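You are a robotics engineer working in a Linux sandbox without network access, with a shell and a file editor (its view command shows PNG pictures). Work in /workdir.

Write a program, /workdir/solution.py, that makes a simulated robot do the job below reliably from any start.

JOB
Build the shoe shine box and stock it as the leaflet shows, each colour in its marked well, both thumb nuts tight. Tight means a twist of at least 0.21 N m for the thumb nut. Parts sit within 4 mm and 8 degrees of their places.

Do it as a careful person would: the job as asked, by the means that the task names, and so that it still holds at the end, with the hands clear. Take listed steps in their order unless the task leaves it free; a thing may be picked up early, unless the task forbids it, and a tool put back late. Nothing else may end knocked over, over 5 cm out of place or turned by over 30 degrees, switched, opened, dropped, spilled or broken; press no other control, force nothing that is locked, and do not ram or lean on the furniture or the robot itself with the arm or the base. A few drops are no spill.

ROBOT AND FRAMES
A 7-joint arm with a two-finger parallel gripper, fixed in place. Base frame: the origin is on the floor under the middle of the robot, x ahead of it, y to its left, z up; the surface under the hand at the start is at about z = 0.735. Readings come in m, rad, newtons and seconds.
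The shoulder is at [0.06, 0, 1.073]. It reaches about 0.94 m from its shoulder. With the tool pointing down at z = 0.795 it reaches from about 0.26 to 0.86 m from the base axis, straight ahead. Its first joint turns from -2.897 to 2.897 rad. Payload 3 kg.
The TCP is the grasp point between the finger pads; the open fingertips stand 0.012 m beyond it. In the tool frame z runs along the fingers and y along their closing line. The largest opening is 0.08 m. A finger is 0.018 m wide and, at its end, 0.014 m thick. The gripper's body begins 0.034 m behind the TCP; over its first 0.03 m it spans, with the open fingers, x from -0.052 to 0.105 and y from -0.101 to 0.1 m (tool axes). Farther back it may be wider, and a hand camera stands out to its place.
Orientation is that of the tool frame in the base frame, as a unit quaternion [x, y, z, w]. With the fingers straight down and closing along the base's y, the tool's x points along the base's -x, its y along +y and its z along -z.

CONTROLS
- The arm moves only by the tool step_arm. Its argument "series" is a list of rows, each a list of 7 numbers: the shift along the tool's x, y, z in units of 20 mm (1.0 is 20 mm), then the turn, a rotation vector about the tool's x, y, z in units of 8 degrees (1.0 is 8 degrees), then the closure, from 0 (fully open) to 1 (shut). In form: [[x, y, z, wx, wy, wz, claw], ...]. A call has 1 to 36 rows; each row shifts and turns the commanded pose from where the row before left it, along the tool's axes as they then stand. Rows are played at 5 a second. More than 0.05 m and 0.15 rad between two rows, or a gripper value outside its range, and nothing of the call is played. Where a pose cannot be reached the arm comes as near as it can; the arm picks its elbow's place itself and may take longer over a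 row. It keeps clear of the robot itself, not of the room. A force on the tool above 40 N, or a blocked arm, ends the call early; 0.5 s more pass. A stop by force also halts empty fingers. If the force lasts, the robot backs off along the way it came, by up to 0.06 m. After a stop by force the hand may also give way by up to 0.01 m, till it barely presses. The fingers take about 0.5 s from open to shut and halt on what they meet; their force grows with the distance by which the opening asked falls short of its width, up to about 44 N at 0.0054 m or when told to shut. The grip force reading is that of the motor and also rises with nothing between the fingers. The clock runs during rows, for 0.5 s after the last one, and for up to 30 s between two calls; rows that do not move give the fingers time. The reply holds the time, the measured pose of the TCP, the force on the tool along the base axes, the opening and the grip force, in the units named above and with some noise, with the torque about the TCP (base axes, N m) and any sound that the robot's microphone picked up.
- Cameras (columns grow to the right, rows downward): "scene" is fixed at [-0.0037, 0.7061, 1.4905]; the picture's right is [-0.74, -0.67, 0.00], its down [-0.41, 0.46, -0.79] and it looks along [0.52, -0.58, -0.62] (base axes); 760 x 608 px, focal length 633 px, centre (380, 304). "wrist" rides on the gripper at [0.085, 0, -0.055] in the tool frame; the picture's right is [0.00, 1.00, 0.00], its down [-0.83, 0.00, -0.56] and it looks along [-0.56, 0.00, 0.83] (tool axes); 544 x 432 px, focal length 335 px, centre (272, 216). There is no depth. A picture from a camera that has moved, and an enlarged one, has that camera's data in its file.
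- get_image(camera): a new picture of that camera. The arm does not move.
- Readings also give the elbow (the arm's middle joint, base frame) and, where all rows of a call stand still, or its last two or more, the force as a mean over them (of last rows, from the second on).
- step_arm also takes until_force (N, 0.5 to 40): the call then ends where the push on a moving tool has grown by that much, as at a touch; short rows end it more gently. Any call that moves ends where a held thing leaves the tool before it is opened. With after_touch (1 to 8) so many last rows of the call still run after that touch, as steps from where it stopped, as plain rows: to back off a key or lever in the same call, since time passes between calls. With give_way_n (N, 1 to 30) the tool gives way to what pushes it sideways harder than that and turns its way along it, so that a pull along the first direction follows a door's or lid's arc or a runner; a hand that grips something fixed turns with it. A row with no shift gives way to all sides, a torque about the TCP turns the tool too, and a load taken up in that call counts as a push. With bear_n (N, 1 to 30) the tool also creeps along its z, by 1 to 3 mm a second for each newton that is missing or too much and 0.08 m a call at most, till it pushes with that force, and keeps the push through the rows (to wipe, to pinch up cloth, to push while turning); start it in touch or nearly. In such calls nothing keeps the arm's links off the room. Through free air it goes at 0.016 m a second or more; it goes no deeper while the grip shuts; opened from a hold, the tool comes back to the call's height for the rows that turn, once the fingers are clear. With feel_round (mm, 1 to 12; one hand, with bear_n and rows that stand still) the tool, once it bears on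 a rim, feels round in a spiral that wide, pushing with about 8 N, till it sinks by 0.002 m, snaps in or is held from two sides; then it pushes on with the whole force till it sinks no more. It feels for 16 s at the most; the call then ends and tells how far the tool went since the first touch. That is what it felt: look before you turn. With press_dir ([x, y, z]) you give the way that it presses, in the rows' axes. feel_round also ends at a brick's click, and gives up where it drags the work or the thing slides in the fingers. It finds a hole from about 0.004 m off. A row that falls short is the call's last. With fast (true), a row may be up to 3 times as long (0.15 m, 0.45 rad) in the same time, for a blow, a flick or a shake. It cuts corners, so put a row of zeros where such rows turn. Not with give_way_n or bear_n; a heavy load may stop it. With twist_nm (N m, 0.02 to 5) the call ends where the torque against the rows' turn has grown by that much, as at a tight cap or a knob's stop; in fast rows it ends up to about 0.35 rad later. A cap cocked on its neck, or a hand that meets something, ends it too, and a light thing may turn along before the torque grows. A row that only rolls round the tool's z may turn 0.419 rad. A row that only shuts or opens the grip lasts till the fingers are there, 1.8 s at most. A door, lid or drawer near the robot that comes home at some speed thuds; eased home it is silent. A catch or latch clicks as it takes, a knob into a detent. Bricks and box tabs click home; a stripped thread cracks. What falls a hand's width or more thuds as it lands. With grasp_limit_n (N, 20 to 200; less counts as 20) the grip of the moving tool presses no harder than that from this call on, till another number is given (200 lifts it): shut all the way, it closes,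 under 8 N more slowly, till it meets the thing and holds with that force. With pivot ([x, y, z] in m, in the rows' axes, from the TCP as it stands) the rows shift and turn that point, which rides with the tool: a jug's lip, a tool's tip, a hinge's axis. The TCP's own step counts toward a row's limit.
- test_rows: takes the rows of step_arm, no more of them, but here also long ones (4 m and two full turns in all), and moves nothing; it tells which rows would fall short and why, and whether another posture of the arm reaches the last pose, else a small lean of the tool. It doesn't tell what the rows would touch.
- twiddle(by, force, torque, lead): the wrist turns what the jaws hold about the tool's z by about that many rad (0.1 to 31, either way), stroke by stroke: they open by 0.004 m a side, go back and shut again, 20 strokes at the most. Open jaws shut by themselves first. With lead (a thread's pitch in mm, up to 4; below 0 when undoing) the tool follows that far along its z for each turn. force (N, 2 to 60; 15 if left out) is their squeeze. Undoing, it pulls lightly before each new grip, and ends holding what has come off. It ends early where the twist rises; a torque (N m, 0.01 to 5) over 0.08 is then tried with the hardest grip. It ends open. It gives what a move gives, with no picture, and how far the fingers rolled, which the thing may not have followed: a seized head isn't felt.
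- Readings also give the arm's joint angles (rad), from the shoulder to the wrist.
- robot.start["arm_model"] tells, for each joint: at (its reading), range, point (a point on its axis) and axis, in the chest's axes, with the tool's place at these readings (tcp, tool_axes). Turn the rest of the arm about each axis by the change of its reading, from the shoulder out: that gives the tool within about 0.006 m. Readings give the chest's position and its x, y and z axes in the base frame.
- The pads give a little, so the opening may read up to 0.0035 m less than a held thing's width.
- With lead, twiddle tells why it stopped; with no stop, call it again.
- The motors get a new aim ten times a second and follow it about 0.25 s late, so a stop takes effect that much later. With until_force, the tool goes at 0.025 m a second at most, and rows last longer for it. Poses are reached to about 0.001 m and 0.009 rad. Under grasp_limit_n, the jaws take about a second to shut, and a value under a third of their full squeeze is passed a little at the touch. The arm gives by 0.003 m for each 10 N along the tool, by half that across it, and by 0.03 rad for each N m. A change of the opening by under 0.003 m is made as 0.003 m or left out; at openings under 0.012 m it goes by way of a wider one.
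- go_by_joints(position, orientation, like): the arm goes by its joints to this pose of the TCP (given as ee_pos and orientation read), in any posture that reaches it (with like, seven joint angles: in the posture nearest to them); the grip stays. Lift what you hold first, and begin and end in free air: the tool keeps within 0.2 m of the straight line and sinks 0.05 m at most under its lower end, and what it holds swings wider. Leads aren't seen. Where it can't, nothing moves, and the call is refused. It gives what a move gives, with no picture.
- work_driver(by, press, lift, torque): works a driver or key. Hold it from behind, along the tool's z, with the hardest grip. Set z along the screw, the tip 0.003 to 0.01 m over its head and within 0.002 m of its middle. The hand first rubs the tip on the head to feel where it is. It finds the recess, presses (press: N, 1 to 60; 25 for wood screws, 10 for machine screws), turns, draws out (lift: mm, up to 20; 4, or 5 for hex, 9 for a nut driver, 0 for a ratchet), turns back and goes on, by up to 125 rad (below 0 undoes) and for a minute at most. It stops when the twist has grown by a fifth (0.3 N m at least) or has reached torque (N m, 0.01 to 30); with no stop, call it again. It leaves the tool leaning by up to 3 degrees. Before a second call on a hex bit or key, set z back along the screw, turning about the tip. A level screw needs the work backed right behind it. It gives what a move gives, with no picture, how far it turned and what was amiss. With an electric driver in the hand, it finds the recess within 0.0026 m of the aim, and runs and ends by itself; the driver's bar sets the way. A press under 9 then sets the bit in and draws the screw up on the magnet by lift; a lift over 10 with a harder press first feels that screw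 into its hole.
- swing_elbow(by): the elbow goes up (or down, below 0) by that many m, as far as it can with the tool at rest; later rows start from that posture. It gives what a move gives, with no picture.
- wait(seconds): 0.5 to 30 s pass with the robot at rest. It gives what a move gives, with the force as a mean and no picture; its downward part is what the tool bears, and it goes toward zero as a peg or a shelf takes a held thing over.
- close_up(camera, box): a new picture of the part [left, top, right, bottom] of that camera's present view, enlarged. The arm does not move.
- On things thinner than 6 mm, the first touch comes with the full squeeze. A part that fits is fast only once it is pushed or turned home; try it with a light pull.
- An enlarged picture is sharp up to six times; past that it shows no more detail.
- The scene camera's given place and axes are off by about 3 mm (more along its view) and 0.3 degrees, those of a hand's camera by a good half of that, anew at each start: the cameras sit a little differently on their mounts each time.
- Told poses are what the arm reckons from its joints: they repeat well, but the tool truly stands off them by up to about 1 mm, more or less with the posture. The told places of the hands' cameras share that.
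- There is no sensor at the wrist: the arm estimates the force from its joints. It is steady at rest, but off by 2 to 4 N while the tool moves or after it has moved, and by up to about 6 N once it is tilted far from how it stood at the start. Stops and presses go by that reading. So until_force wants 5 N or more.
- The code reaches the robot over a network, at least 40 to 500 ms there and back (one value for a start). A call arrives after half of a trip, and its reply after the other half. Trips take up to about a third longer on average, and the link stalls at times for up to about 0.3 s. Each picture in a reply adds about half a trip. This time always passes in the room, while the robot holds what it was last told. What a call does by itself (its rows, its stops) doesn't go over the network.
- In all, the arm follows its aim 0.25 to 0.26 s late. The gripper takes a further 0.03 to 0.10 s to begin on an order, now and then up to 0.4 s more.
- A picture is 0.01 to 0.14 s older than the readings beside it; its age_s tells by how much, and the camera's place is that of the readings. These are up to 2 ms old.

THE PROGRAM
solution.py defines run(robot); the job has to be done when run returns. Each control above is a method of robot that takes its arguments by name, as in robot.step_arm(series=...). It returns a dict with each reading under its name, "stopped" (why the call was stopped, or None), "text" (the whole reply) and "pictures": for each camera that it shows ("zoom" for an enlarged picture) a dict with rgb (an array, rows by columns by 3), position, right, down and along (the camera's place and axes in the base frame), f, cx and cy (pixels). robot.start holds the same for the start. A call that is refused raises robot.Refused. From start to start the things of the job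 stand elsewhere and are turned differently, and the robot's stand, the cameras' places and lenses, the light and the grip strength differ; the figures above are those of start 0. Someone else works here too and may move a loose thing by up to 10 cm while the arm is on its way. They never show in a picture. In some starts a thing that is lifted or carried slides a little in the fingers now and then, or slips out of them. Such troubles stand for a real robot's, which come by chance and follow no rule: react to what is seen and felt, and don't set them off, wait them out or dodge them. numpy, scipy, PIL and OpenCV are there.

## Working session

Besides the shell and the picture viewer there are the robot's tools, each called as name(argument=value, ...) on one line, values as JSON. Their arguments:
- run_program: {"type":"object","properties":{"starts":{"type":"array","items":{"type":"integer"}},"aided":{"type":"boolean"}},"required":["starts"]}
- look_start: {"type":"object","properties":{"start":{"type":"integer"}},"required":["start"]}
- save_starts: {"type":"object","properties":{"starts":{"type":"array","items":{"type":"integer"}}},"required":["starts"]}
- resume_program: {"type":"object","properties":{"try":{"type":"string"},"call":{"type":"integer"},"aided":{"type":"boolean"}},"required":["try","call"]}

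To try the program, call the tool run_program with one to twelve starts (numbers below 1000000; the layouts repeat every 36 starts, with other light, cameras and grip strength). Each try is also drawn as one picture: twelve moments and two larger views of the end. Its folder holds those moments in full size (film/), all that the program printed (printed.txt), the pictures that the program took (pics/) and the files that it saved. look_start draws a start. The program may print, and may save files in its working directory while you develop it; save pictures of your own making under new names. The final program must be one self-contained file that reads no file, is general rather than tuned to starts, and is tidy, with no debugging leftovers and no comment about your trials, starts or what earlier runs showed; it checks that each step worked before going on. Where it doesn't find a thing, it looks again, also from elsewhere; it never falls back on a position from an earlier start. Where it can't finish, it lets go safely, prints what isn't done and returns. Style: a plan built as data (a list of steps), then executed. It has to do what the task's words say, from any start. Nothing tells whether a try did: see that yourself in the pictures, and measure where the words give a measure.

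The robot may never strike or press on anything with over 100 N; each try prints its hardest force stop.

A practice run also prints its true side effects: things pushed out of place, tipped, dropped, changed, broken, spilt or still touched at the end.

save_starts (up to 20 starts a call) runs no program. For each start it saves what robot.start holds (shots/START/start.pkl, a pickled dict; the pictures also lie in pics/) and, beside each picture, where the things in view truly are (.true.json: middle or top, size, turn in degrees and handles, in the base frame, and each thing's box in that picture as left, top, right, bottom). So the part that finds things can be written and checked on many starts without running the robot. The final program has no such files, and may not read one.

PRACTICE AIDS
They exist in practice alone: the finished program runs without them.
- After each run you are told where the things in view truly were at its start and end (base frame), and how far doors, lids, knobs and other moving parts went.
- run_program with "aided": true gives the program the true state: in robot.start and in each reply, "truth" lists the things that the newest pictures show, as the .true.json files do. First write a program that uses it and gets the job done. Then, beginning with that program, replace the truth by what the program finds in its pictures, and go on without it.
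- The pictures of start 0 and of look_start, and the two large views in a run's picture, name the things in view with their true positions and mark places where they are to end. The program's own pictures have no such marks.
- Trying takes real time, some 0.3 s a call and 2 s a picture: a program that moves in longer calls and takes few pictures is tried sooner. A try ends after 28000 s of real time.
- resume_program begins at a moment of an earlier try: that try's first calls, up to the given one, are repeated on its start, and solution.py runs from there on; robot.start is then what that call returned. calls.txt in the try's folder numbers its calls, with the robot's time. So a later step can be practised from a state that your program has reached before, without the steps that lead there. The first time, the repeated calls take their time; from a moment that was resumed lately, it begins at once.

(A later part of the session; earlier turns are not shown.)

```bash
cd /workdir; sed -n '/FORCED/,$p' runs/062_start160/log.txt | head -40 | cut -c1-200; ls runs/062_start160/pics | sed -n '36,60p' | tr '\n' ' '; cat src/e_search.py
```

```text
!! #73 FORCED DROP of cream tin at [149. 179. 224.]
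!! #74 lost cream tin near [0.51 0.36 0.94]
!! #74 a tin into its well: the cream tin has left the fingers
STEP 1 cream a tin into its well call 75 cpu 40
   #87 identify ['cream tin [0.73 0.46 0.75] t91']
   #96 refit cream tin q0.26 n332 [1.6 -1.2 -1.3 | -3.46 -2.70 -0.01] tilt 94
   #96 locate cream tin q0.26 n332 [1.6 -1.2 -1.3 | -3.46 -2.70 -0.01] tilt 94
!! #96 lost cream tin near [0.51 0.36 0.94]
   #96 identify ['cream tin [0.55 0.63 0.74] t126']
   #105 refit cream tin q0.18 n272 [-0.4 -1.4 0.1 | 4.43 0.21 -0.01] tilt 130
   #105 locate cream tin q0.38 n299 [3.4 -11.8 -7.7 | -1.27 -0.23 -0.18] tilt 125
!! #105 lost cream tin near [0.51 0.36 0.94]
   #114 identify ['cream tin [0.56 0.6  0.76] t115']
   #123 refit cream tin q0.26 n320 [1.8 -4.1 -1.2 | 5.34 -1.41 0.00] tilt 120
   #123 locate cream tin q0.37 n332 [-6.7 -5.3 8.1 | -178.37 0.43 -11.96] tilt 65
!! #123 lost cream tin near [0.51 0.36 0.94]
   #123 identify ['cream tin [0.61 0.36 0.76] t68']
   #132 refit cream tin q0.31 n355 [-0.4 1.3 -0.7 | -2.73 1.62 -0.00] tilt 71
   #132 locate cream tin q0.31 n355 [-0.4 1.3 -0.7 | -2.73 1.62 -0.00] tilt 71
!! #132 lost cream tin near [0.51 0.36 0.94]
   #141 identify ['cream tin None']
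   #150 identify ['cream tin None']
   #159 identify ['cream tin [0.75 0.23 0.79] t92']
   #168 refit cream tin q0.13 n285 [0.4 0.0 -1.4 | 0.83 -1.35 -0.00] tilt 93
   #168 locate cream tin q0.25 n246 [10.6 -3.5 12.5 | -1.21 -2.16 0.17] tilt 91
!! #168 lost cream tin near [0.51 0.36 0.94]
   #168 identify ['cream tin [0.28 0.25 0.74] t177']
   #174 refit cream tin q0.15 n206 [-0.3 3.5 1.0 | 1.31 8.16 -0.12] tilt 169
   #174 locate cream tin q0.25 n203 [3.2 11.8 -5.1 | 30.07 -5.50 0.43] tilt 151
!! #174 lost cream tin near [0.51 0.36 0.94]
   #183 identify ['cream tin None']
   #192 identify ['cream tin [0.78 0.23 0.76] t107']
   #201 refit cream tin q0.17 n123 [2.0 -1.9 -0.0 | 2.11 2.86 0.02] tilt 105
   #201 locate cream tin q0.17 n123 [2.0 -1.9 -0.0 | 2.11 2.86 0.02] tilt 105
!! #201 lost cream tin near [0.51 0.36 0.94]
   #201 identify ['cream tin [0.48 0.3  0.8 ] t29']
   #210 refit cream tin q0.08 n431 [1.8 1.4 1.5 | 2.12 -2.72 0.01] tilt 31
   #210 locate cream tin q0.08 n431 [1.8 1.4 1.5 | 2.12 -2.72 0.01] tilt 31
!! #210 lost cream tin near [0.51 0.36 0.94]
   #220 identify ['cream tin None']
062_scene.png 065_zoom.json 065_zoom.png 069_zoom.json 069_zoom.png 072_zoom.json 072_zoom.png 077_zoom.json 077_zoom.png 079_zoom.json 079_zoom.png 085_wrist.json 085_wrist.png 091_scene.json 091_scene.png 097_wrist.json 097_wrist.png 1002_wrist.json 1002_wrist.png 1006_wrist.json 1006_wrist.png 1009_wrist.json 1009_wrist.png 1012_wrist.json 1012_wrist.png 

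# ---------------------------------------------------------------------------------------------- searching

# Each paint is a few tones, as mean and spread of (brightness, warmth, redness) against the bare table's.
PAINTS = {
    "wood": [((-0.03, -0.03, 0), (0.13, 0.035, 0.012)), ((-0.15, 0.03, 0), (0.16, 0.04, 0.014)),
             ((-0.35, 0.1, 0.05), (0.14, 0.04, 0.015)), ((-0.65, 0.11, 0.05), (0.17, 0.05, 0.02)),
             ((-0.5, 0.22, 0.11), (0.2, 0.07, 0.022)), ((-0.7, 0.1, 0.12), (0.2, 0.08, 0.022))],
    "black": [((-1.6, -0.25, 0.05), (0.45, 0.13, 0.035)), ((-0.8, -0.17, 0.02), (0.3, 0.09, 0.03))],
    "brown": [((-1.2, 0.25, 0.2), (0.4, 0.19, 0.047)), ((-0.4, 0, 0.13), (0.25, 0.11, 0.035))],
    "cream": [((0.1, -0.15, 0), (0.13, 0.04, 0.013)), ((-0.3, -0.08, 0), (0.22, 0.04, 0.016))],
    "white": [((0.22, -0.34, 0.03), (0.13, 0.04, 0.013)), ((-0.1, -0.29, 0.04), (0.2, 0.06, 0.015))],
    "blue": [((-0.7, -1.1, -0.03), (0.3, 0.28, 0.06))],
    "yellow": [((-0.4, 0.7, -0.22), (0.3, 0.2, 0.08))],
    "red": [((-0.8, 0.43, 0.66), (0.25, 0.13, 0.16))],
    "green": [((-0.65, -0.43, -0.57), (0.25, 0.15, 0.17))],
}


def paint_maps(view):
    """The picture's tones, and for each paint how likely (0 to 255) each pixel is to show it."""
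    red, green, blue = np.moveaxis(np.log(cv2.GaussianBlur(view.rgb.astype(np.float32), (0, 0), 0.8) + 8), 2, 0)
    tones = np.stack([green, red - blue, red - 1.6 * green + 0.6 * blue], -1)
    some = tones[::3, ::3].reshape(-1, 3)
    wood = some[(np.abs(some[:, 1] - 0.45) < 0.25) & (np.abs(some[:, 2] + 0.05) < 0.08)]
    wood = wood if len(wood) > 100 else some
    tones -= np.median(wood[wood[:, 0] >= np.percentile(wood[:, 0], 60)], 0)
    odds = {paint: sum((1 + (((tones - np.float32(mean)) / np.float32(spread)) ** 2).sum(-1) / 8) ** -5 / np.float32(np.prod(spread))
                       for mean, spread in known) for paint, known in PAINTS.items()}
    odds["wood"] *= 2
    total = sum(odds.values()) + 0.3
    odds["steel"] = odds["white"] + odds["black"]
    return (tones / (0.25, 0.12, 0.08)).astype(np.float16), {paint: (255 * value / total).astype(np.uint8) for paint, value in odds.items()}


class Survey:
    """Several views of one stretch of table, searched for things that rest no higher than the top."""

    def __init__(self, views, top=0.037):
        self.views, self.top = views, top
        self.tones, self.paints = zip(*map(paint_maps, views))
        self.clear = [self._clear(view) for view in views]
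        self.random = np.random.default_rng(0)
        spots = np.array([view.eye + view.pose[:3, 2] * (TABLE - view.eye[2]) / view.pose[2, 2] for view in views])
        self.xs, self.ys = (np.arange(low - 0.35, high + 0.35, 4 * MM) for low, high in zip(spots.min(0), spots.max(0)[:2]))

    @staticmethod
    def _clear(view):
        """1 for the pixels that no finger hides."""
        clear = np.ones(view.rgb.shape[:2], np.float32)
        for finger, T in hand_pieces(view.tool, view.gap)[1:]:
            pixels = view.project(carry(T, finger.skin + 2 * MM * finger.normals))
            cv2.fillConvexPoly(clear, cv2.convexHull(pixels.astype(np.int32)), 0)
        return cv2.copyMakeBorder(clear[1:-1, 1:-1], 1, 1, 1, 1, cv2.BORDER_CONSTANT, value=0)

    def _plane(self, height):
        return np.stack(np.broadcast_arrays(self.xs, self.ys[:, None], TABLE + height), -1).astype(np.float32)

    def _slants(self, height):
        """The edges that the views show on a level plane, as strength times (cos, sin) of twice their angle."""
        total, count = 0, 1.0
        for view, clear in zip(self.views, self.clear):
            pixels = view.project(self._plane(height))
            image = np.log(sample(cv2.GaussianBlur(view.rgb, (0, 0), 1.2), pixels).astype(np.float32) + 30)
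            dx, dy = (cv2.Sobel(image, cv2.CV_32F, *way) for way in ((1, 0), (0, 1)))
            slant = np.stack([(dy * dy - dx * dx).sum(2), -2 * (dx * dy).sum(2)], -1)
            seen = cv2.erode(sample(clear, pixels), np.ones((3, 3)))[..., None]
            total, count = total + seen * slant / (np.linalg.norm(slant, axis=2, keepdims=True) + 0.5), count + seen
        return cv2.GaussianBlur(total / count, (0, 0), 0.6)

    def by_outline(self, shape, heights=(0,), avoid=(), count=5):
        """The level poses, at one of the heights and clear of the poses to avoid, at which the level edges match best."""
        points, directions, _ = shape.edges(Z)
        lying = np.abs(directions[:, 2]) < 0.01
        points, directions, half = points[lying], directions[lying], int(np.linalg.norm(shape.high[:2]) / (4 * MM)) + 2
        tiers = np.round(points[:, 2] / (4 * MM)) * 4 * MM
        found, taken = [], sum(np.linalg.norm(self._plane(0) - T[:3, 3], axis=2) < 0.22 for T in avoid)
        for height in heights:
            fields = {tier: cv2.split(self._slants(height + tier)) for tier in np.unique(tiers) if (tiers == tier).sum() > 40}
            for yaw in around(120):
                cells = np.round(carry(spin(yaw), points)[:, :2] / (4 * MM)).astype(int) + half
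                angles, score = 2 * (heading(directions) + yaw), np.float32(-1e3 * taken)
                for tier, field_pair in fields.items():
                    for slants, wanted in zip(field_pair, (np.cos(angles), np.sin(angles))):
                        kernel = np.zeros((2 * half + 1,) * 2, np.float32)
                        kernel[cells[tiers == tier, 1], cells[tiers == tier, 0]] = wanted[tiers == tier]
                        score = score + cv2.filter2D(slants, -1, kernel, borderType=cv2.BORDER_CONSTANT)
                for _ in range(2):
                    _, best, _, (column, row) = cv2.minMaxLoc(score)
                    found.append((best, flat(self.xs[column], self.ys[row], yaw, TABLE + height)))
                    cv2.circle(score, (column, row), 15, -1e3, -1)
        scores, poses = (np.array(part) for part in zip(*found))
        return poses[leaders(carry(poses, np.array([shape.low, shape.high])), scores, 0.03, count)]

    def _likeness(self, shape, poses, images, width):
        """How clearly the paint ends at the shape's outline, looking this far to either side, for each pose."""
        scores, count = 0, 0.7
        points, first, second = np.moveaxis(self.random.permutation(shape.rims)[:250 if width > 3 * MM else None], 1, 0).astype(np.float32)
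        inward, poses = min(width, 0.15 * np.median(shape.high - shape.low)), poses.astype(np.float32)
        for view, image, clear in zip(self.views, images, self.clear):
            eyes = place(inverse(poses), view.eye).astype(np.float32)
            a, b = (eyes @ normals.T - (normals * points).sum(1) for normals in (first, second))
            which, rim = np.nonzero((a * b < 0) | (np.arange(len(points)) == 0))
            outward = unit(first[rim] * np.abs(b[which, rim, None]) + second[rim] * np.abs(a[which, rim, None]))
            at, outward = (np.einsum("nij,nj->ni", poses[which, :3, :3], v) for v in (points[rim], outward))
            pixels = view.project((at + poses[which, :3, 3])[:, None] + np.float32([[-inward], [width]]) * outward[:, None])
            values = sample_many(image, pixels)
            step, seen = values[:, 0] - values[:, 1], sample_many(clear, pixels[:, :1])[:, 0]
            contrast = np.einsum("ni,ni->n", step[:, :3], step[:, :3])
            merit = 0.45 * step[:, 3] + 0.15 * values[:, 0, 3] + 0.4 * contrast / (1 + contrast)
            total, shown, merit = (np.bincount(which, v, len(poses)) for v in (None, seen, seen * merit))
            weight = np.clip(2 * shown / total - 0.5, 0, 1)
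            scores, count = scores + weight * merit / (shown + 1e-9), count + weight
        return scores / count

    def spots(self, shape, paint, count):
        """The points in space at which the views agree on a patch of the paint."""
        width = np.median(shape.high - shape.low) / (4 * MM)
        heights = np.arange(0.012, max(shape.high[2], self.top) + 0.008, 0.009)
        layers = []
        for height in heights:
            total, seen = 0, 1.0
            for view, paints, clear in zip(self.views, self.paints, self.clear):
                pixels = view.project(self._plane(height))
                image, shown = sample(paints[paint], pixels).astype(np.float32), sample(clear, pixels)
                patch = cv2.blur(image, (3, 3)) - cv2.blur(image, (int(1.5 * width) * 2 + 1,) * 2)
                total, seen = total + shown * np.sqrt(np.maximum(patch, 0)), seen + shown
            layers.append(total / seen * (1 - height))
        best, layer = np.max(layers, 0), np.argmax(layers, 0)
        spots = []
        for _ in range(count):
            column, row = cv2.minMaxLoc(best)[3]
            spots.append((self.xs[column], self.ys[row], TABLE + heights[layer[row, column]]))
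            cv2.circle(best, (column, row), int(max(width, 7)), 0, -1)
        return np.array(spots)

    def _scatter(self, shape, spots, attitudes, tries):
        """Poses in these attitudes at which the shape takes in one of the spots."""
        poses = pose(np.repeat(spots, tries, 0), np.resize(attitudes, (tries * len(spots), 3, 3)))
        return poses @ pose(-shape.middle + self.random.uniform(-0.35, 0.35, (len(poses), 3)) * (shape.high - shape.low))

    def _ground(self, shape, poses):
        """Brings the poses between the table and the top, and returns how high they were."""
        lowest = (poses[:, 2, :3] @ shape.corners.T).min(1) + poses[:, 2, 3] - TABLE - shape.low[2]
        poses[:, 2, 3] += np.clip(lowest, -MM, self.top) - lowest
        return lowest

    def _vary(self, shape, poses, spread, count):
        """For each pose, itself and some random ones near it."""
        steps = self.random.normal(size=(len(poses), count, 6)) * spread
        steps[:, 0] = 0
        return (nudged((poses @ pose(shape.middle))[:, None], steps) @ pose(-shape.middle)).reshape(-1, 4, 4)

    def _images(self, paint):
        return [np.dstack([tones, (0.65 * paints[paint] + 0.35 * (255 - paints["wood"])) / 255]).astype(np.float32)
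                for tones, paints in zip(self.tones, self.paints)]

    def by_paint(self, look, paint, spots, count, hints=()):
        """The poses near the spots or the hints (poses) at which the look's outline suits the paint best, and how well."""
        shape, size, images = look.shape, look.shape.high - look.shape.low, self._images(paint)
        poses = np.array([*self._scatter(shape, spots, look.attitudes, 40 + 4 * len(look.attitudes)), *hints])
        ends = shape.middle + np.outer((-0.5, 0.5), size[2] * Z if len(shape.profile) else size * X)
        spread = np.concatenate([0.35 + np.minimum(size, 0.2) / 0.1, 1.4 * np.array(look.sway) / size.max()])
        for stride in np.geomspace(max(0.01, 0.13 * np.median(size)), MM, 8 + int(size.max() / 0.05)):
            scores = -2 * np.clip(self._ground(shape, poses) - 0.01, 0, 0.02)
            scores += self._likeness(shape, poses, images, MM + 0.45 * stride)
            kept = leaders(carry(poses, ends), scores, 0.015 + 0.03 * (stride < 2 * MM), count + int(min(stride, 0.01) / MM))
            best = poses[kept], scores[kept]
            poses = self._vary(shape, poses[kept], stride * spread, 24)
        return best

    def _cover(self, shape, poses, images, count):
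        """The sum of the images over the shape's silhouette, in units of its largest face as seen from 0.4 m."""
        points, poses, total = self.random.permutation(shape.skin)[:count].astype(np.float32), poses.astype(np.float32), 0
        for view, image in zip(self.views, images):
            rays, faces = place(inverse(poses), view.eye) - shape.middle, 1 / (shape.high - shape.low)
            area = np.abs(unit(rays)) @ faces / faces.max() * 0.4 ** 2 / (rays ** 2).sum(1)
            total = total + area * sample_many(image, view.project(carry(poses, points))).mean(1)
        return total / len(self.views)

    def by_cover(self, shape, paint, spots, count, known):
        """The poses, in any attitude, at which a panel covers most of the paint that the known things (shape, pose) leave."""
        images = [(paints[paint] / np.float32(255) - 0.45) * clear for paints, clear in zip(self.paints, self.clear)]
        for view, image in zip(self.views, images):
            for other, T in [(other, T) for other, T in known if other.high[0] == shape.high[0]]:
                outline = cv2.convexHull(view.project(carry(T, other.skin + MM * other.normals)).astype(np.int32))
                np.minimum(image, cv2.fillConvexPoly(np.ones_like(image), outline, 0), out=image)
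        size = shape.high - shape.low
        spread = np.concatenate([np.ones(3), 1.4 / np.sqrt((size ** 2).sum() - size ** 2)])
        poses, brood = self._scatter(shape, spots, Rotation.random(2400, self.random).as_matrix(), 2400 // len(spots)), 1
        for stride, survivors in zip(np.geomspace(0.016, 0.8 * MM, 24), np.geomspace(200, count, 24).round().astype(int)):
            blurred = [cv2.GaussianBlur(image, (0, 0), min(stride * view.f / 0.8, 8)) for view, image in zip(self.views, images)]
            self._ground(shape, poses)
            scores = self._cover(shape, poses, blurred, 120 if stride > 3 * MM else 400)
            kept = scores.reshape(-1, brood).argmax(1) + np.arange(0, len(scores), brood)
            best, brood = poses[kept[np.argsort(-scores[kept])[:survivors]]], 16
            poses = self._vary(shape, best, stride * spread, brood)
        return best, self._likeness(shape, best, self._images(paint), 1.5 * MM)

    def share(self, shape, T, paint):
        """How much of what the views show of the shape has the paint."""
        total, count = 0, 1e-6
        points, normals = carry(T, shape.skin), shape.normals @ T[:3, :3].T
        for view, paints, clear in zip(self.views, self.paints, self.clear):
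            pixels = view.project(points)[None]
            weight = np.maximum((normals * unit(view.eye - points)).sum(1) - 0.3, 0) * sample(clear, pixels)[0]
            total, count = total + weight @ sample(paints[paint], pixels)[0] / 255, count + weight.sum()
        return total / count


def leaders(marks, scores, apart, count):
    """The indices of the best scores whose marks (points) lie apart."""
    scores, kept = scores.copy(), []
    while len(kept) < count and scores.max() > -np.inf:
        kept.append(scores.argmax())
        scores[np.linalg.norm(marks - marks[kept[-1]], axis=2).max(1) < apart] = -np.inf
    return kept
```

```bash
cd /workdir; ls; wc -l src/*.py; cat dev/build.sh; cat src/z_run.py; cat src/y_job.py
```

```text
__pycache__
dev
pics
runs
shots
solution.py
src
start0
   127 src/a_head.py
   170 src/b_shapes.py
   145 src/c_arm.py
   159 src/d_sight.py
   218 src/e_search.py
   253 src/f_things.py
   369 src/g_plan.py
   345 src/h_scene.py
   447 src/i_work.py
    50 src/y_job.py
     5 src/z_run.py
  2288 total
# usage: [RESUME=state] [FIRST=n] [LAST=n] [EXTRA=file] sh dev/build.sh
cd /workdir
( cat src/[a-y]_*.py; echo "RESUME='$RESUME'; FIRST=${FIRST:-0}; LAST=${LAST:-99}; CAP=${CAP:-1300}; DROP=[$DROP]; SKIP=[$SKIP]"; cat dev/harness.py; [ -n "$EXTRA" ] && cat $EXTRA ) > solution.py
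python -m py_compile solution.py


def run(robot):
    things = [Thing(kind, paint) for kind, paints in STOCK.items() for paint in paints]
    Worker(Scene(Arm(robot), things)).carry_out(PLAN)


# ---------------------------------------------------------------------------------------------- the job

@dataclass(eq=False)
class Step:
    """An action, the kind of part for it, its seat as a function of the scene, and the spot that shows which paint goes there."""
    name: str
    action: object
    kind: Kind = None
    seat: object = None
    mark: np.ndarray = None

    def goals(self, scene):
        return Goals(self.seat(scene) @ spin(around(self.kind.spins)), 0, self.kind.drops, self.kind.grips)


def at(x, y, z, degrees=0):
    return lambda scene: scene.base @ flat(x * MM, y * MM, degrees * DEG, z * MM)


def between_cleats(scene):
    a, b = (thing.pose[:3, 3] for thing in scene.things if thing.kind is SIDES)
    return flat(*(a + b)[:2] / 2, heading(a - b), scene.base[2, 3] + 14 * MM)


def dot(x, y, z, radius):
    return ring(radius, z, x, y, 8) * MM


STOCK = {TINS: ["black", "brown", "cream"], BOTTLES: ["blue", "white"], DAUBERS: ["black", "brown", "cream"], SIDES: ["red"] * 2,
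         DIVIDERS: ["yellow"], ENDS: ["green"] * 2, RESTS: ["black"], NUTS: ["yellow"] * 2}

PLAN = [
    Step("finding the base and the parts", Worker.look_round),
    *[Step("a tin into its well", Worker.fit_in, TINS, at(x, y, 28), dot(x, y, 28, 7)) for x, y in TIN_WELLS],
    *[Step("a bottle into its well", Worker.fit_in, BOTTLES, at(x, y, 14), dot(x + 26, y, 30.3, 1.5)) for x, y in BOTTLE_WELLS],
    *[Step("a dauber into its well", Worker.fit_in, DAUBERS, at(x, y, 14), dot(x + 16, y, 30.3, 1.5)) for x, y in DAUBER_WELLS],
    Step("checking the stock", Worker.review),
    Step("the far side panel, cleats inward", Worker.fit_in, SIDES, at(0, 75.1, 14, 180)),
    Step("the near side panel, cleats inward", Worker.fit_in, SIDES, at(0, -75.1, 14)),
    Step("the divider between the cleats", Worker.fit_in, DIVIDERS, between_cleats),
    *[Step("an end panel into its slots", Worker.fit_in, ENDS, at(x, 0, 14, 90)) for x in (145.15, -145.15)],
    Step("checking the walls", Worker.review),
    Step("the foot rest onto the studs", Worker.fit_in, RESTS, at(0, 0, 139)),
    *[step for x, y in STUDS for step in (Step("a thumb nut onto its stud", Worker.fit_in, NUTS, at(x, y, 151 + THREAD / MM)),
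                                          Step("a thumb nut tight", Worker.tighten, NUTS, at(x, y, 151)))],
    Step("the first nut still tight", Worker.tighten, NUTS, at(*STUDS[0], 151)),
    Step("the hand clear", Worker.withdraw),
]
```

```bash
cd /workdir; cat src/*.py > solution.py; python -m py_compile solution.py; cp solution.py /tmp/final_a.py; cp -r src /tmp/src_062; cat src/a_head.py src/b_shapes.py src/c_arm.py
```

```text
"""Builds and stocks the shoe shine box in the order of its leaflet.

Every thing is a known shape whose pose is fitted to the hand camera's pictures. Grasps are chosen by sampling
and checked for reach and clearance; a part is aligned by eye just above its place and then set down by touch.
Lengths are in metres, angles in radians, poses are 4 x 4 matrices in the base frame.
"""
import itertools
from collections import Counter, namedtuple
from dataclasses import dataclass, field

import cv2
import numpy as np
from scipy.optimize import linear_sum_assignment
from scipy.spatial import ConvexHull
from scipy.spatial.transform import Rotation

MM = 0.001
DEG = np.pi / 180
TABLE = 0.735
OPEN = 0.08
X, Y, Z = np.eye(3)


class Trouble(Exception):
    """A step did not go as meant; it may be tried again."""


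# ---------------------------------------------------------------------------------------------- geometry

def unit(v):
    return v / np.maximum(np.linalg.norm(v, axis=-1, keepdims=True), 1e-12)


def turn(vector):
    """Rotation matrices of rotation vectors."""
    vector = np.asarray(vector, float)
    return Rotation.from_rotvec(vector.reshape(-1, 3)).as_matrix().reshape(vector.shape[:-1] + (3, 3))


def turn_vector(R):
    return Rotation.from_matrix(R.reshape(-1, 3, 3)).as_rotvec().reshape(R.shape[:-2] + (3,))


def pose(p=(0, 0, 0), R=np.eye(3)):
    p, R = np.asarray(p, float), np.asarray(R, float)
    T = np.zeros(np.broadcast_shapes(p.shape[:-1], R.shape[:-2]) + (4, 4))
    T[..., :3, :3], T[..., :3, 3], T[..., 3, 3] = R, p, 1
    return T


def spin(angle, axis=Z):
    return pose(R=turn(np.multiply.outer(angle, axis)))


def flat(x, y, yaw, z=TABLE):
    return pose(np.stack(np.broadcast_arrays(x, y, z), -1)) @ spin(yaw)


def inverse(T):
    R = np.swapaxes(T[..., :3, :3], -1, -2)
    return pose(-(R @ T[..., :3, 3:])[..., 0], R)


def carry(T, points):
    """Points (n, 3) of a frame, expressed in the frame's parent."""
    return points @ np.swapaxes(T[..., :3, :3], -1, -2) + T[..., None, :3, 3]


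def place(T, point):
    return T[..., :3, :3] @ np.asarray(point, float) + T[..., :3, 3]


def shifted(T, by):
    return pose(by) @ T


def nudged(T, step):
    """The pose moved by a shift and a rotation vector, both in its own axes."""
    return T @ pose(step[..., :3], turn(step[..., 3:]))


def between(A, B, share):
    share = np.asarray(share, float)[..., None]
    return pose(A[:3, 3] + share * (B[:3, 3] - A[:3, 3]), A[:3, :3] @ turn(share * turn_vector(A[:3, :3].T @ B[:3, :3])))


def gap_between(A, B):
    """Distance and angle from one pose to another."""
    return np.linalg.norm(A[:3, 3] - B[:3, 3]), np.linalg.norm(turn_vector(A[:3, :3].T @ B[:3, :3]))


def steps_between(A, B, stride):
    """Poses from A on to B, at most stride and 0.12 rad apart."""
    distance, angle = gap_between(A, B)
    count = int(np.ceil(max(distance / stride, angle / 0.12, 1)))
    return between(A, B, np.arange(1, count + 1) / count)


def heading(v):
    return np.arctan2(v[..., 1], v[..., 0])


def level(angle):
    return np.stack([np.cos(angle), np.sin(angle), np.zeros_like(angle)], -1)


def angle_between(a, b):
    return np.arccos(np.clip((unit(a) * unit(b)).sum(-1), -1, 1))


def tip_onto(a, b):
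    """The smallest rotation that takes direction a to direction b."""
    return turn(unit(np.cross(a, b) + 1e-9 * Y) * angle_between(a, b)[..., None])


def grid(*axes):
    return [a.ravel() for a in np.meshgrid(*axes, indexing="ij")]


def around(count):
    return np.arange(count) * 2 * np.pi / count


def tool_axes(yaw, lean=0.0):
    """Fingers down, the camera looking towards yaw, the fingertips swung that way by lean."""
    return turn(np.multiply.outer(yaw, Z)) @ turn(np.multiply.outer(np.pi - lean, Y))



# ---------------------------------------------------------------------------------------------- shapes

def box(xs, ys, zs):
    return np.stack(grid(xs, ys, zs), 1).astype(float)


def ring(radius, z, x=0, y=0, count=24):
    return radius * level(around(count)) + (x, y, z)


def lathe(profile, x=0, y=0):
    """The pieces of a turned body, from its (radius, height) pairs."""
    return [np.concatenate([ring(*low, x, y), ring(*high, x, y)]) for low, high in zip(profile, profile[1:]) if high[1] > low[1]]


def slab(outline, zs):
    """A level plate from one half of its outline."""
    return np.concatenate([box((x,), (-y, y), zs) for x, y in outline])


def mirrored(corners, xs=(1, -1), ys=(1, -1)):
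    return [corners * (x, y, 1) for x in xs for y in ys]


class Shape:
    """A rigid thing, given in millimetres as convex pieces.

    The edges of its blocks, the outline of its turned profile, its circles (radius, z, x, y) and its printed
    circles show in pictures; plain pieces only take up room.
    """

    def __init__(self, blocks=(), profile=(), circles=(), printed=(), plain=(), spacing=5):
        self.profile = np.array(profile, float).reshape(-1, 2) * MM
        self.spacing = spacing * MM
        hulls = [ConvexHull(corners * MM) for corners in [*blocks, *lathe(profile), *plain]]
        self.planes = [np.unique(np.round(hull.equations, 7) + 0.0, axis=0) for hull in hulls]
        self.bounds = np.array([(hull.min_bound, hull.max_bound) for hull in hulls])
        self.low, self.high = self.bounds[:, 0].min(0), self.bounds[:, 1].max(0)
        self.middle = (self.low + self.high) / 2
        self.corners = np.concatenate([hull.points for hull in hulls])
        creases = [crease for hull, planes in zip(hulls[:len(blocks)], self.planes) for crease in self._creases(hull, planes)]
        self.rims = np.concatenate([np.zeros((0, 3, 3)), *creases, *self._turned_rims()])
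        lines = [np.column_stack([c[:, 0], unit(np.cross(c[:, 1], c[:, 2])), np.zeros(len(c))]) for c in creases]
        for circle in [*profile, *circles, *printed]:
            points = ring(*circle, count=max(10, int(7 * circle[0] / spacing)) + 8 * bool(profile)) * MM
            lines.append(np.column_stack([points, unit(np.cross(Z, points - points.mean(0))), [circle in printed] * len(points)]))
        self.lines = np.concatenate([np.zeros((0, 7)), *lines])
        self.skin, self.normals = self._skin(hulls)

    def _line(self, a, b):
        count = max(2, int(np.linalg.norm(b - a) / self.spacing))
        return a + (b - a) * ((np.arange(count) + 0.8) / (count + 0.6))[:, None]

    def _creases(self, hull, planes):
        """For each edge of a block, points on it with the normals of the two faces that meet there."""
        on = (np.abs(hull.points @ planes[:, :3].T + planes[:, 3]) < 0.01 * MM).astype(int)
        for i, j in np.argwhere(np.triu(on @ on.T, 1) >= 2):
            faces = planes[on[i] * on[j] > 0][:2, :3]
            yield np.array([(point, *faces) for point in self._line(hull.points[i], hull.points[j])])

    def _turned_rims(self):
        """The same for the turned profile, taken as a body of twenty facets."""
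        corners = np.array([(r, 0, z) for r, z in self.profile])
        if len(corners) == 0:
            return
        normals = np.array([-Z, *unit(np.cross(Y, np.diff(corners, axis=0))), Z])
        rims = [(corner, below, above) for corner, below, above in zip(corners, normals, normals[1:]) if np.cross(above, below)[1] > 0]
        for a, b, normal in zip(corners, corners[1:], normals[1:]):
            if b[2] > a[2]:
                rims += [(point, *turn(np.outer([-9 * DEG, 9 * DEG], Z)) @ normal) for point in self._line(a, b)]
        yield from carry(spin(around(20)), np.reshape(rims, (-1, 3))).reshape(20, -1, 3, 3)

    def _skin(self, hulls):
        """Points spread over the outer surface, with their normals."""
        rows = []
        for hull in hulls:
            for corners, plane in zip(hull.points[hull.simplices], hull.equations):
                count = int(np.ptp(corners, axis=0).max() / self.spacing * 2) + 2
                a, b = grid(*[np.linspace(0, 1, count)] * 2)
                points = np.stack([a, b, 1 - a - b], 1)[a + b < 1.001] @ corners
                rows.append(np.hstack([points, np.tile(plane[:3], (len(points), 1))]))
        rows = np.concatenate(rows)
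        rows = rows[self.distance(rows[:, :3] + 0.3 * MM * rows[:, 3:]) > 0.1 * MM]
        rows = rows[np.argsort(-np.linalg.norm(rows[:, :3] - self.middle, axis=1), kind="stable")]
        cells = np.round(np.hstack([(rows[:, :3] - self.middle) / self.spacing, rows[:, 3:] * 0.75]))
        rows = rows[np.unique(cells, axis=0, return_index=True)[1]]
        return rows[:, :3], rows[:, 3:]

    def distance(self, points, within=0.02):
        """How far points lie outside, never overestimated and capped at within."""
        distance = np.full(len(points), within)
        near = np.flatnonzero(((points > self.low - within) & (points < self.high + within)).all(1))
        for planes, (low, high) in zip(self.planes, self.bounds):
            close = near[((points[near] > low - within) & (points[near] < high + within)).all(1)]
            distance[close] = np.minimum(distance[close], (points[close] @ planes[:, :3].T + planes[:, 3]).max(1))
        return distance

    def hides(self, eye, points, margin=-0.3 * MM):
        """Which points the shape, grown by margin, hides from the eye."""
        hidden = np.zeros(len(points), bool)
        for planes in self.planes:
            slope = (points - eye) @ planes[:, :3].T
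            crossing = (margin - planes[:, :3] @ eye - planes[:, 3]) / np.where(slope == 0, 1e-12, slope)
            enters, leaves = np.where(slope < 0, crossing, 0).max(1), np.where(slope < 0, 1, crossing).min(1)
            hidden |= np.maximum(enters, 0) < np.minimum(leaves, 1)
        return hidden

    def edges(self, eye):
        """Points on the edges that the eye sees, the edges' directions, and which are printed lines."""
        lines = [self.lines]
        for (r0, z0), (r1, z1) in zip(self.profile, self.profile[1:]):
            cosine = (r0 + (r1 - r0) * (eye[2] - z0) / (z1 - z0)) / np.hypot(*eye[:2]) if z1 > z0 else 1
            for side in (1, -1) if abs(cosine) < 1 else ():
                out = level(heading(eye) + side * np.arccos(cosine))
                a, b = r0 * out + z0 * Z, r1 * out + z1 * Z
                lines.append([(*point, *unit(b - a), 0) for point in self._line(a, b)])
        lines = np.concatenate(lines)
        lines = lines[~self.hides(eye, lines[:, :3], -0.15 * MM)]
        return lines[:, :3], lines[:, 3:6], lines[:, 6] > 0


TIN_WELLS = [(88, 0), (38, 36), (38, -36)]
BOTTLE_WELLS = [(-88, 34), (-88, -34)]
DAUBER_WELLS = [(-38, 0), (-38, 42), (-38, -42)]
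STUDS = [(-122, 0), (122, 0)]
POST = [((133.4, 140.45), (63.3, 70.35)), ((133.4, 157), (79.8, 87)), ((149.85, 157), (63.3, 87)), ((140.45, 152), (70.2, 82))]

BASE = Shape(
    blocks=[box((-160, 160), (-90, 90), (0, 13)), box((-112, -14), (-62, 62), (13, 30)), box((9, 115), (-63, 63), (13, 35.7)),
            *[piece for xs, ys in POST for piece in mirrored(box(xs, ys, (13, 67.8)))]],
    circles=[*[(22.85, 35.7, *well) for well in TIN_WELLS], *[(15.7, 30, *well) for well in BOTTLE_WELLS],
             *[(7.63, 30, *well) for well in DAUBER_WELLS], *[(4, 30.3, x + 26, y) for x, y in BOTTLE_WELLS],
             *[(4, 30.3, x + 16, y) for x, y in DAUBER_WELLS]],
    plain=[*[piece for stud in STUDS for piece in lathe([(5, 13), (5, 167)], *stud)],
           *mirrored(box((140.8, 156.6), (70.6, 86.6), (13, 68.2)))], spacing=6)
TIN = Shape(profile=[(21.9, 1.2), (22, 10.9), (21.9, 20.4)], printed=[(17.8, 21)], plain=lathe([(20.5, 0), (20.5, 21)]), spacing=3.5)
LID = Shape(profile=[(22, 10.9), (21.8, 20.7)], spacing=4)
BOTTLE = Shape(profile=[(15, 2), (15, 62), (8.8, 70.5), (10.4, 74), (10.4, 91.5)], plain=lathe([(13, 0), (14, 2)]), spacing=3.5)
DAUBER = Shape(profile=[(6.9, 1.5), (6.9, 50), (12, 57.8), (12, 72.4), (9.8, 72.4), (10.5, 87.5)], plain=lathe([(5.5, 0), (6, 2)]),
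               spacing=3.5)
BRUSH = Shape(profile=[(12, 60), (12, 72.4), (10.5, 87.5)], spacing=4)
NUT = Shape(profile=[(9, 0), (9, 4.9), (14.7, 4.9), (14.7, 16)], circles=[(4.3, 16), (4.3, 0)], spacing=3)
SIDE = Shape(blocks=[box((-139, 139), (-4, 4), (0, 52)), *mirrored(box((4.7, 11.4), (4, 10), (0, 52)), ys=[1])])
SIDE_PLATE = Shape(blocks=[box((-139, 139), (-4, 4), (0, 52))])
DIVIDER = Shape(blocks=[box((-70, 70), (-4, 4), (0, 52))])
END = Shape(blocks=[np.concatenate([box((-68.5, 68.5), (-4, 4), (0, 56)), box((-30, 30), (-4, 4), (125,))])])
SOLE_PLATES = [slab([(-82.3, 4), (-78.5, 12), (-71, 20), (-44.7, 20)], (12, 17.3)),
               slab([(-20, 15), (35, 24.3), (72, 17), (81, 10), (86, 3)], (12, 17))]
SOLE = Shape(blocks=[np.concatenate(SOLE_PLATES)])
REST = Shape(blocks=[box((-155, 155), (-27, 27), (0, 12)), *SOLE_PLATES], circles=[(4.85, 12, *stud) for stud in STUDS], spacing=3.5)

# The rack's frame is that of the foot rest in it. A slot is its panel, its middle and how far from that its two pairs of jaws stand.
SLOTS = [(SIDE, 0, -103, 110), (SIDE, 0, -148, 110), (DIVIDER, 0, -60, 50), (END, 79, 58, 45), (END, -79, 58, 45)]
RACK = Shape(blocks=[box((-160, 160), (-170, 80), (-18, -10))], spacing=8,
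             plain=[jaw + (x, y, 0) for _, x, y, out in SLOTS for jaw in mirrored(box((out - 11.5, out + 11.5), (5, 10.5), (-10, 4)))])
TRAY = Shape(blocks=[box((-125, 125), (-160, 160), (0, 8)), box((-95, 95), (28, 62), (8, 24.5))],
             circles=[(8, 24.5, x, 45) for x in (-70, 0, 70)], spacing=8)
LEAFLET = Shape(blocks=[np.concatenate([box((-210, 210), (0, 1), (4,)), box((-210, 210), (147, 148), (260,))])],
                plain=[np.concatenate([box((-210, 210), (2, 175), (0,)), box((-210, 210), (149,), (258,))])], spacing=25)
LEAFLET_FOOT = Shape(blocks=[np.concatenate([box((-210, 210), (0, 1), (4,)), box((-210, 210), (55, 56), (100,))])], spacing=10)

FINGER = Shape(plain=[box((-9, 9), (0, 14), (-7, 12)),
                      np.concatenate([box((-9, 9), (1, 15), (-7,)), box((-10.5, 10.5), (2, 27), (-25, -34))])], spacing=5)
PALM = Shape(plain=[np.concatenate([box((-19, 19), (-101, 101), (-34,)), box((-26, 26), (-102, 102), (-60, -112)),
                                    box((-31.6, 31.6), (-40, 40), (-100, -112))]),
                    box((-53, -29), (-16, 16), (-83, -46))], spacing=11)
CAMERA = Shape(plain=[box((73, 108), (-13, 13), (-83, -49)),
                      np.concatenate([box((25, 35), (-5, 5), (-99, -89)), box((75, 85), (-5, 5), (-77, -67))])], spacing=11)

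# ---------------------------------------------------------------------------------------------- the arm

class Chain:
    """Kinematics of the arm, for many postures at once."""

    REST = np.array([0, 0, 0, 2.2, 0, 1.0, 0])

    def __init__(self, model, chest):
        self.at, self.axes = np.array(model["at"]), unit(np.array(model["axis"]))
        self.points = np.array(model["point"]) + chest
        self.low, self.high = np.array(model["range"]).T
        self.tool = pose(np.array(model["tcp"]) + chest, Rotation.from_matrix(np.transpose(model["tool_axes"])).as_matrix())
        self.shoulder = self.points[0]
        self.cross = np.cross(np.eye(3), self.axes[:, None])

    def forward(self, q):
        """Tool poses, and each joint's point and axis."""
        R, p = np.tile(np.eye(3), (len(q), 1, 1)), np.zeros((len(q), 3))
        points, axes = [], []
        for K, point, axis, angle in zip(self.cross, self.points, self.axes, (q - self.at).T[..., None, None]):
            points.append(R @ point + p)
            axes.append(R @ axis)
            R = R @ (np.eye(3) + np.sin(angle) * K + (1 - np.cos(angle)) * (K @ K))
            p = points[-1] - R @ point
        return pose(p, R) @ self.tool, np.stack(points, 1), np.stack(axes, 1)

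    def solve(self, goals, q, rounds=25, relax=0.0):
        """Postures near q that reach the goals, and which of them do. Relax keeps the joints off their stops."""
        q = np.array(np.broadcast_to(q, (len(goals), 7)))
        for left in range(rounds, -1, -1):
            T, points, axes = self.forward(q)
            spins = 0.3 * turn_vector(goals[:, :3, :3] @ np.swapaxes(T[:, :3, :3], 1, 2))
            error = np.concatenate([goals[:, :3, 3] - T[:, :3, 3], spins], 1)
            if left == 0:
                return q, np.linalg.norm(error, axis=1) < 0.5 * MM
            J = np.concatenate([np.cross(axes, T[:, None, :3, 3] - points), 0.3 * axes], 2)
            pull = np.maximum(self.low + 0.5 - q, 0) - np.maximum(q - self.high + 0.5, 0)
            pull[:, 2] -= 0.3 * q[:, 2]
            pull *= relax * (left > 5)
            rest = error - np.einsum("nij,ni->nj", J, pull)
            step = pull + (J @ np.linalg.solve(np.swapaxes(J, 1, 2) @ J + 2e-4 * np.eye(6), rest[..., None]))[..., 0]
            q = np.clip(q + step / np.maximum(1, np.abs(step).max(1, keepdims=True) / 0.4), self.low, self.high)

    def postures(self, goals):
        """An elbow-up posture for each goal, and how far its joints keep from their stops (below 0: no reach)."""
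        best, room = np.zeros((len(goals), 7)), np.full(len(goals), -1.0)
        for roll in (0.0, 1.5, -1.5):
            todo = np.flatnonzero(room < 0.25)
            if len(todo) == 0:
                break
            q = np.tile(self.REST, (len(todo), 1))
            q[:, 0], q[:, 4] = heading(place(goals[todo], -0.2 * Z) - self.shoulder), roll
            off = np.swapaxes(self.forward(q)[0][:, :3, :3], 1, 2) @ goals[todo, :3, :3]
            twist = np.arctan2(off[:, 1, 0] - off[:, 0, 1], off[:, 0, 0] + off[:, 1, 1])
            middle = (self.low[6] + self.high[6]) / 2
            q[:, 6] = (twist - middle + np.pi) % (2 * np.pi) - np.pi + middle
            q, reached = self.solve(goals[todo], q, 30, relax=0.4)
            found = np.where(reached, self.room(q), -1)
            better = found > room[todo]
            best[todo[better]], room[todo[better]] = q[better], found[better]
        return best, room

    def room(self, q):
        """The least angle left to a stop; a nearly straight elbow and a far swung one count as stops."""
        stops = np.minimum(q - self.low, self.high - q).min(-1)
        return np.minimum.reduce([stops, q[..., 3] - 0.55, 1.9 - np.abs(q[..., 2]), 1.9 - np.abs(q[..., 4]) + 0.6])


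class Arm:
    """Moves the tool to poses. Rows are steps from the commanded pose, so that pose is kept beside the measured one."""

    def __init__(self, robot):
        self.robot = robot
        self.chain = Chain(robot.start["arm_model"], np.round(robot.start["chest position"], 3))
        self.claw, self.trim = 0.0, np.eye(3)
        self.note(robot.start)
        self.aim = self.before = self.tool

    def note(self, reply):
        self.reply = reply
        self.q, self.gap = np.array(reply["joint angles"]), reply["finger_gap"]
        self.force = np.array(reply.get("mean force", reply["ft_force"]))
        told = Rotation.from_quat(reply["orientation"]).as_matrix()
        finer = self.chain.forward(self.q[None])[0][0, :3, :3]
        self.read_axes = finer if np.abs(finer - told).max() < 0.006 else told
        self.tool = pose(reply["ee_pos"], self.read_axes @ self.trim)
        return reply["stopped"]

    def retrim(self, axes):
        """Takes the tool's axes from a finer source; later readings go on from there."""
        self.trim, self.tool = self.read_axes.T @ axes, pose(self.tool[:3, 3], axes)

    def call(self, control, **arguments):
        self.before = self.tool
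        try:
            return self.note(getattr(self.robot, control)(**arguments))
        except self.robot.Refused as refusal:
            raise Trouble(f"{control} was refused: {refusal}") from None

    def follow(self, poses, **options):
        """Plays one row for each pose; returns why it stopped early, if it did."""
        for first in range(0, len(poses), 36):
            rows = []
            for T in poses[first:first + 36]:
                step = inverse(self.aim) @ T
                rows.append([*(step[:3, 3] / 0.02).tolist(), *(turn_vector(step[:3, :3]) / (8 * DEG)).tolist(), self.claw])
                self.aim = T
            try:
                stopped = self.call("step_arm", series=rows, **options)
            finally:
                distance, angle = gap_between(self.aim, self.tool)
                if distance > 2.5 * MM or angle > 0.02:
                    self.aim = self.tool
            if stopped:
                self.aim = self.tool
                return stopped
        return None

    def move(self, goal, stride=0.03, rest=0, **options):
        """A straight move, eased in and out where it is long."""
        way = list(steps_between(self.aim, goal, stride))
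        if stride > 0.01 and gap_between(self.aim, goal)[0] > 0.015:
            way = [between(self.aim, way[0], 0.35), *way[:-1], between(goal, [self.aim, *way][-2], 0.3), goal]
        return self.follow(way + [goal] * rest, **options)

    def jump(self, q):
        """Goes to a posture by the joints, or, if that is refused, by rows along the same way."""
        way = self.chain.forward(np.linspace(self.q, q, 3 + int(np.abs(q - self.q).sum() / 0.12)))[0]
        goal = way[-1]
        try:
            stopped = self.call("go_by_joints", position=goal[:3, 3].tolist(), like=q.tolist(),
                                orientation=Rotation.from_matrix(goal[:3, :3]).as_quat().tolist())
        except Trouble:
            return self.follow([T for a, b in zip(way, way[1:]) for T in steps_between(a, b, 0.045)])
        self.aim = self.tool if stopped or gap_between(goal, self.tool)[0] > 2.5 * MM else goal
        return stopped

    def grip(self, gap, rows=1, **options):
        self.claw = float(np.clip(1 - gap / OPEN, 0, 1))
        return self.follow([self.aim] * rows, **options)

    def pause(self, seconds=0.5):
        self.call("wait", seconds=seconds)
```

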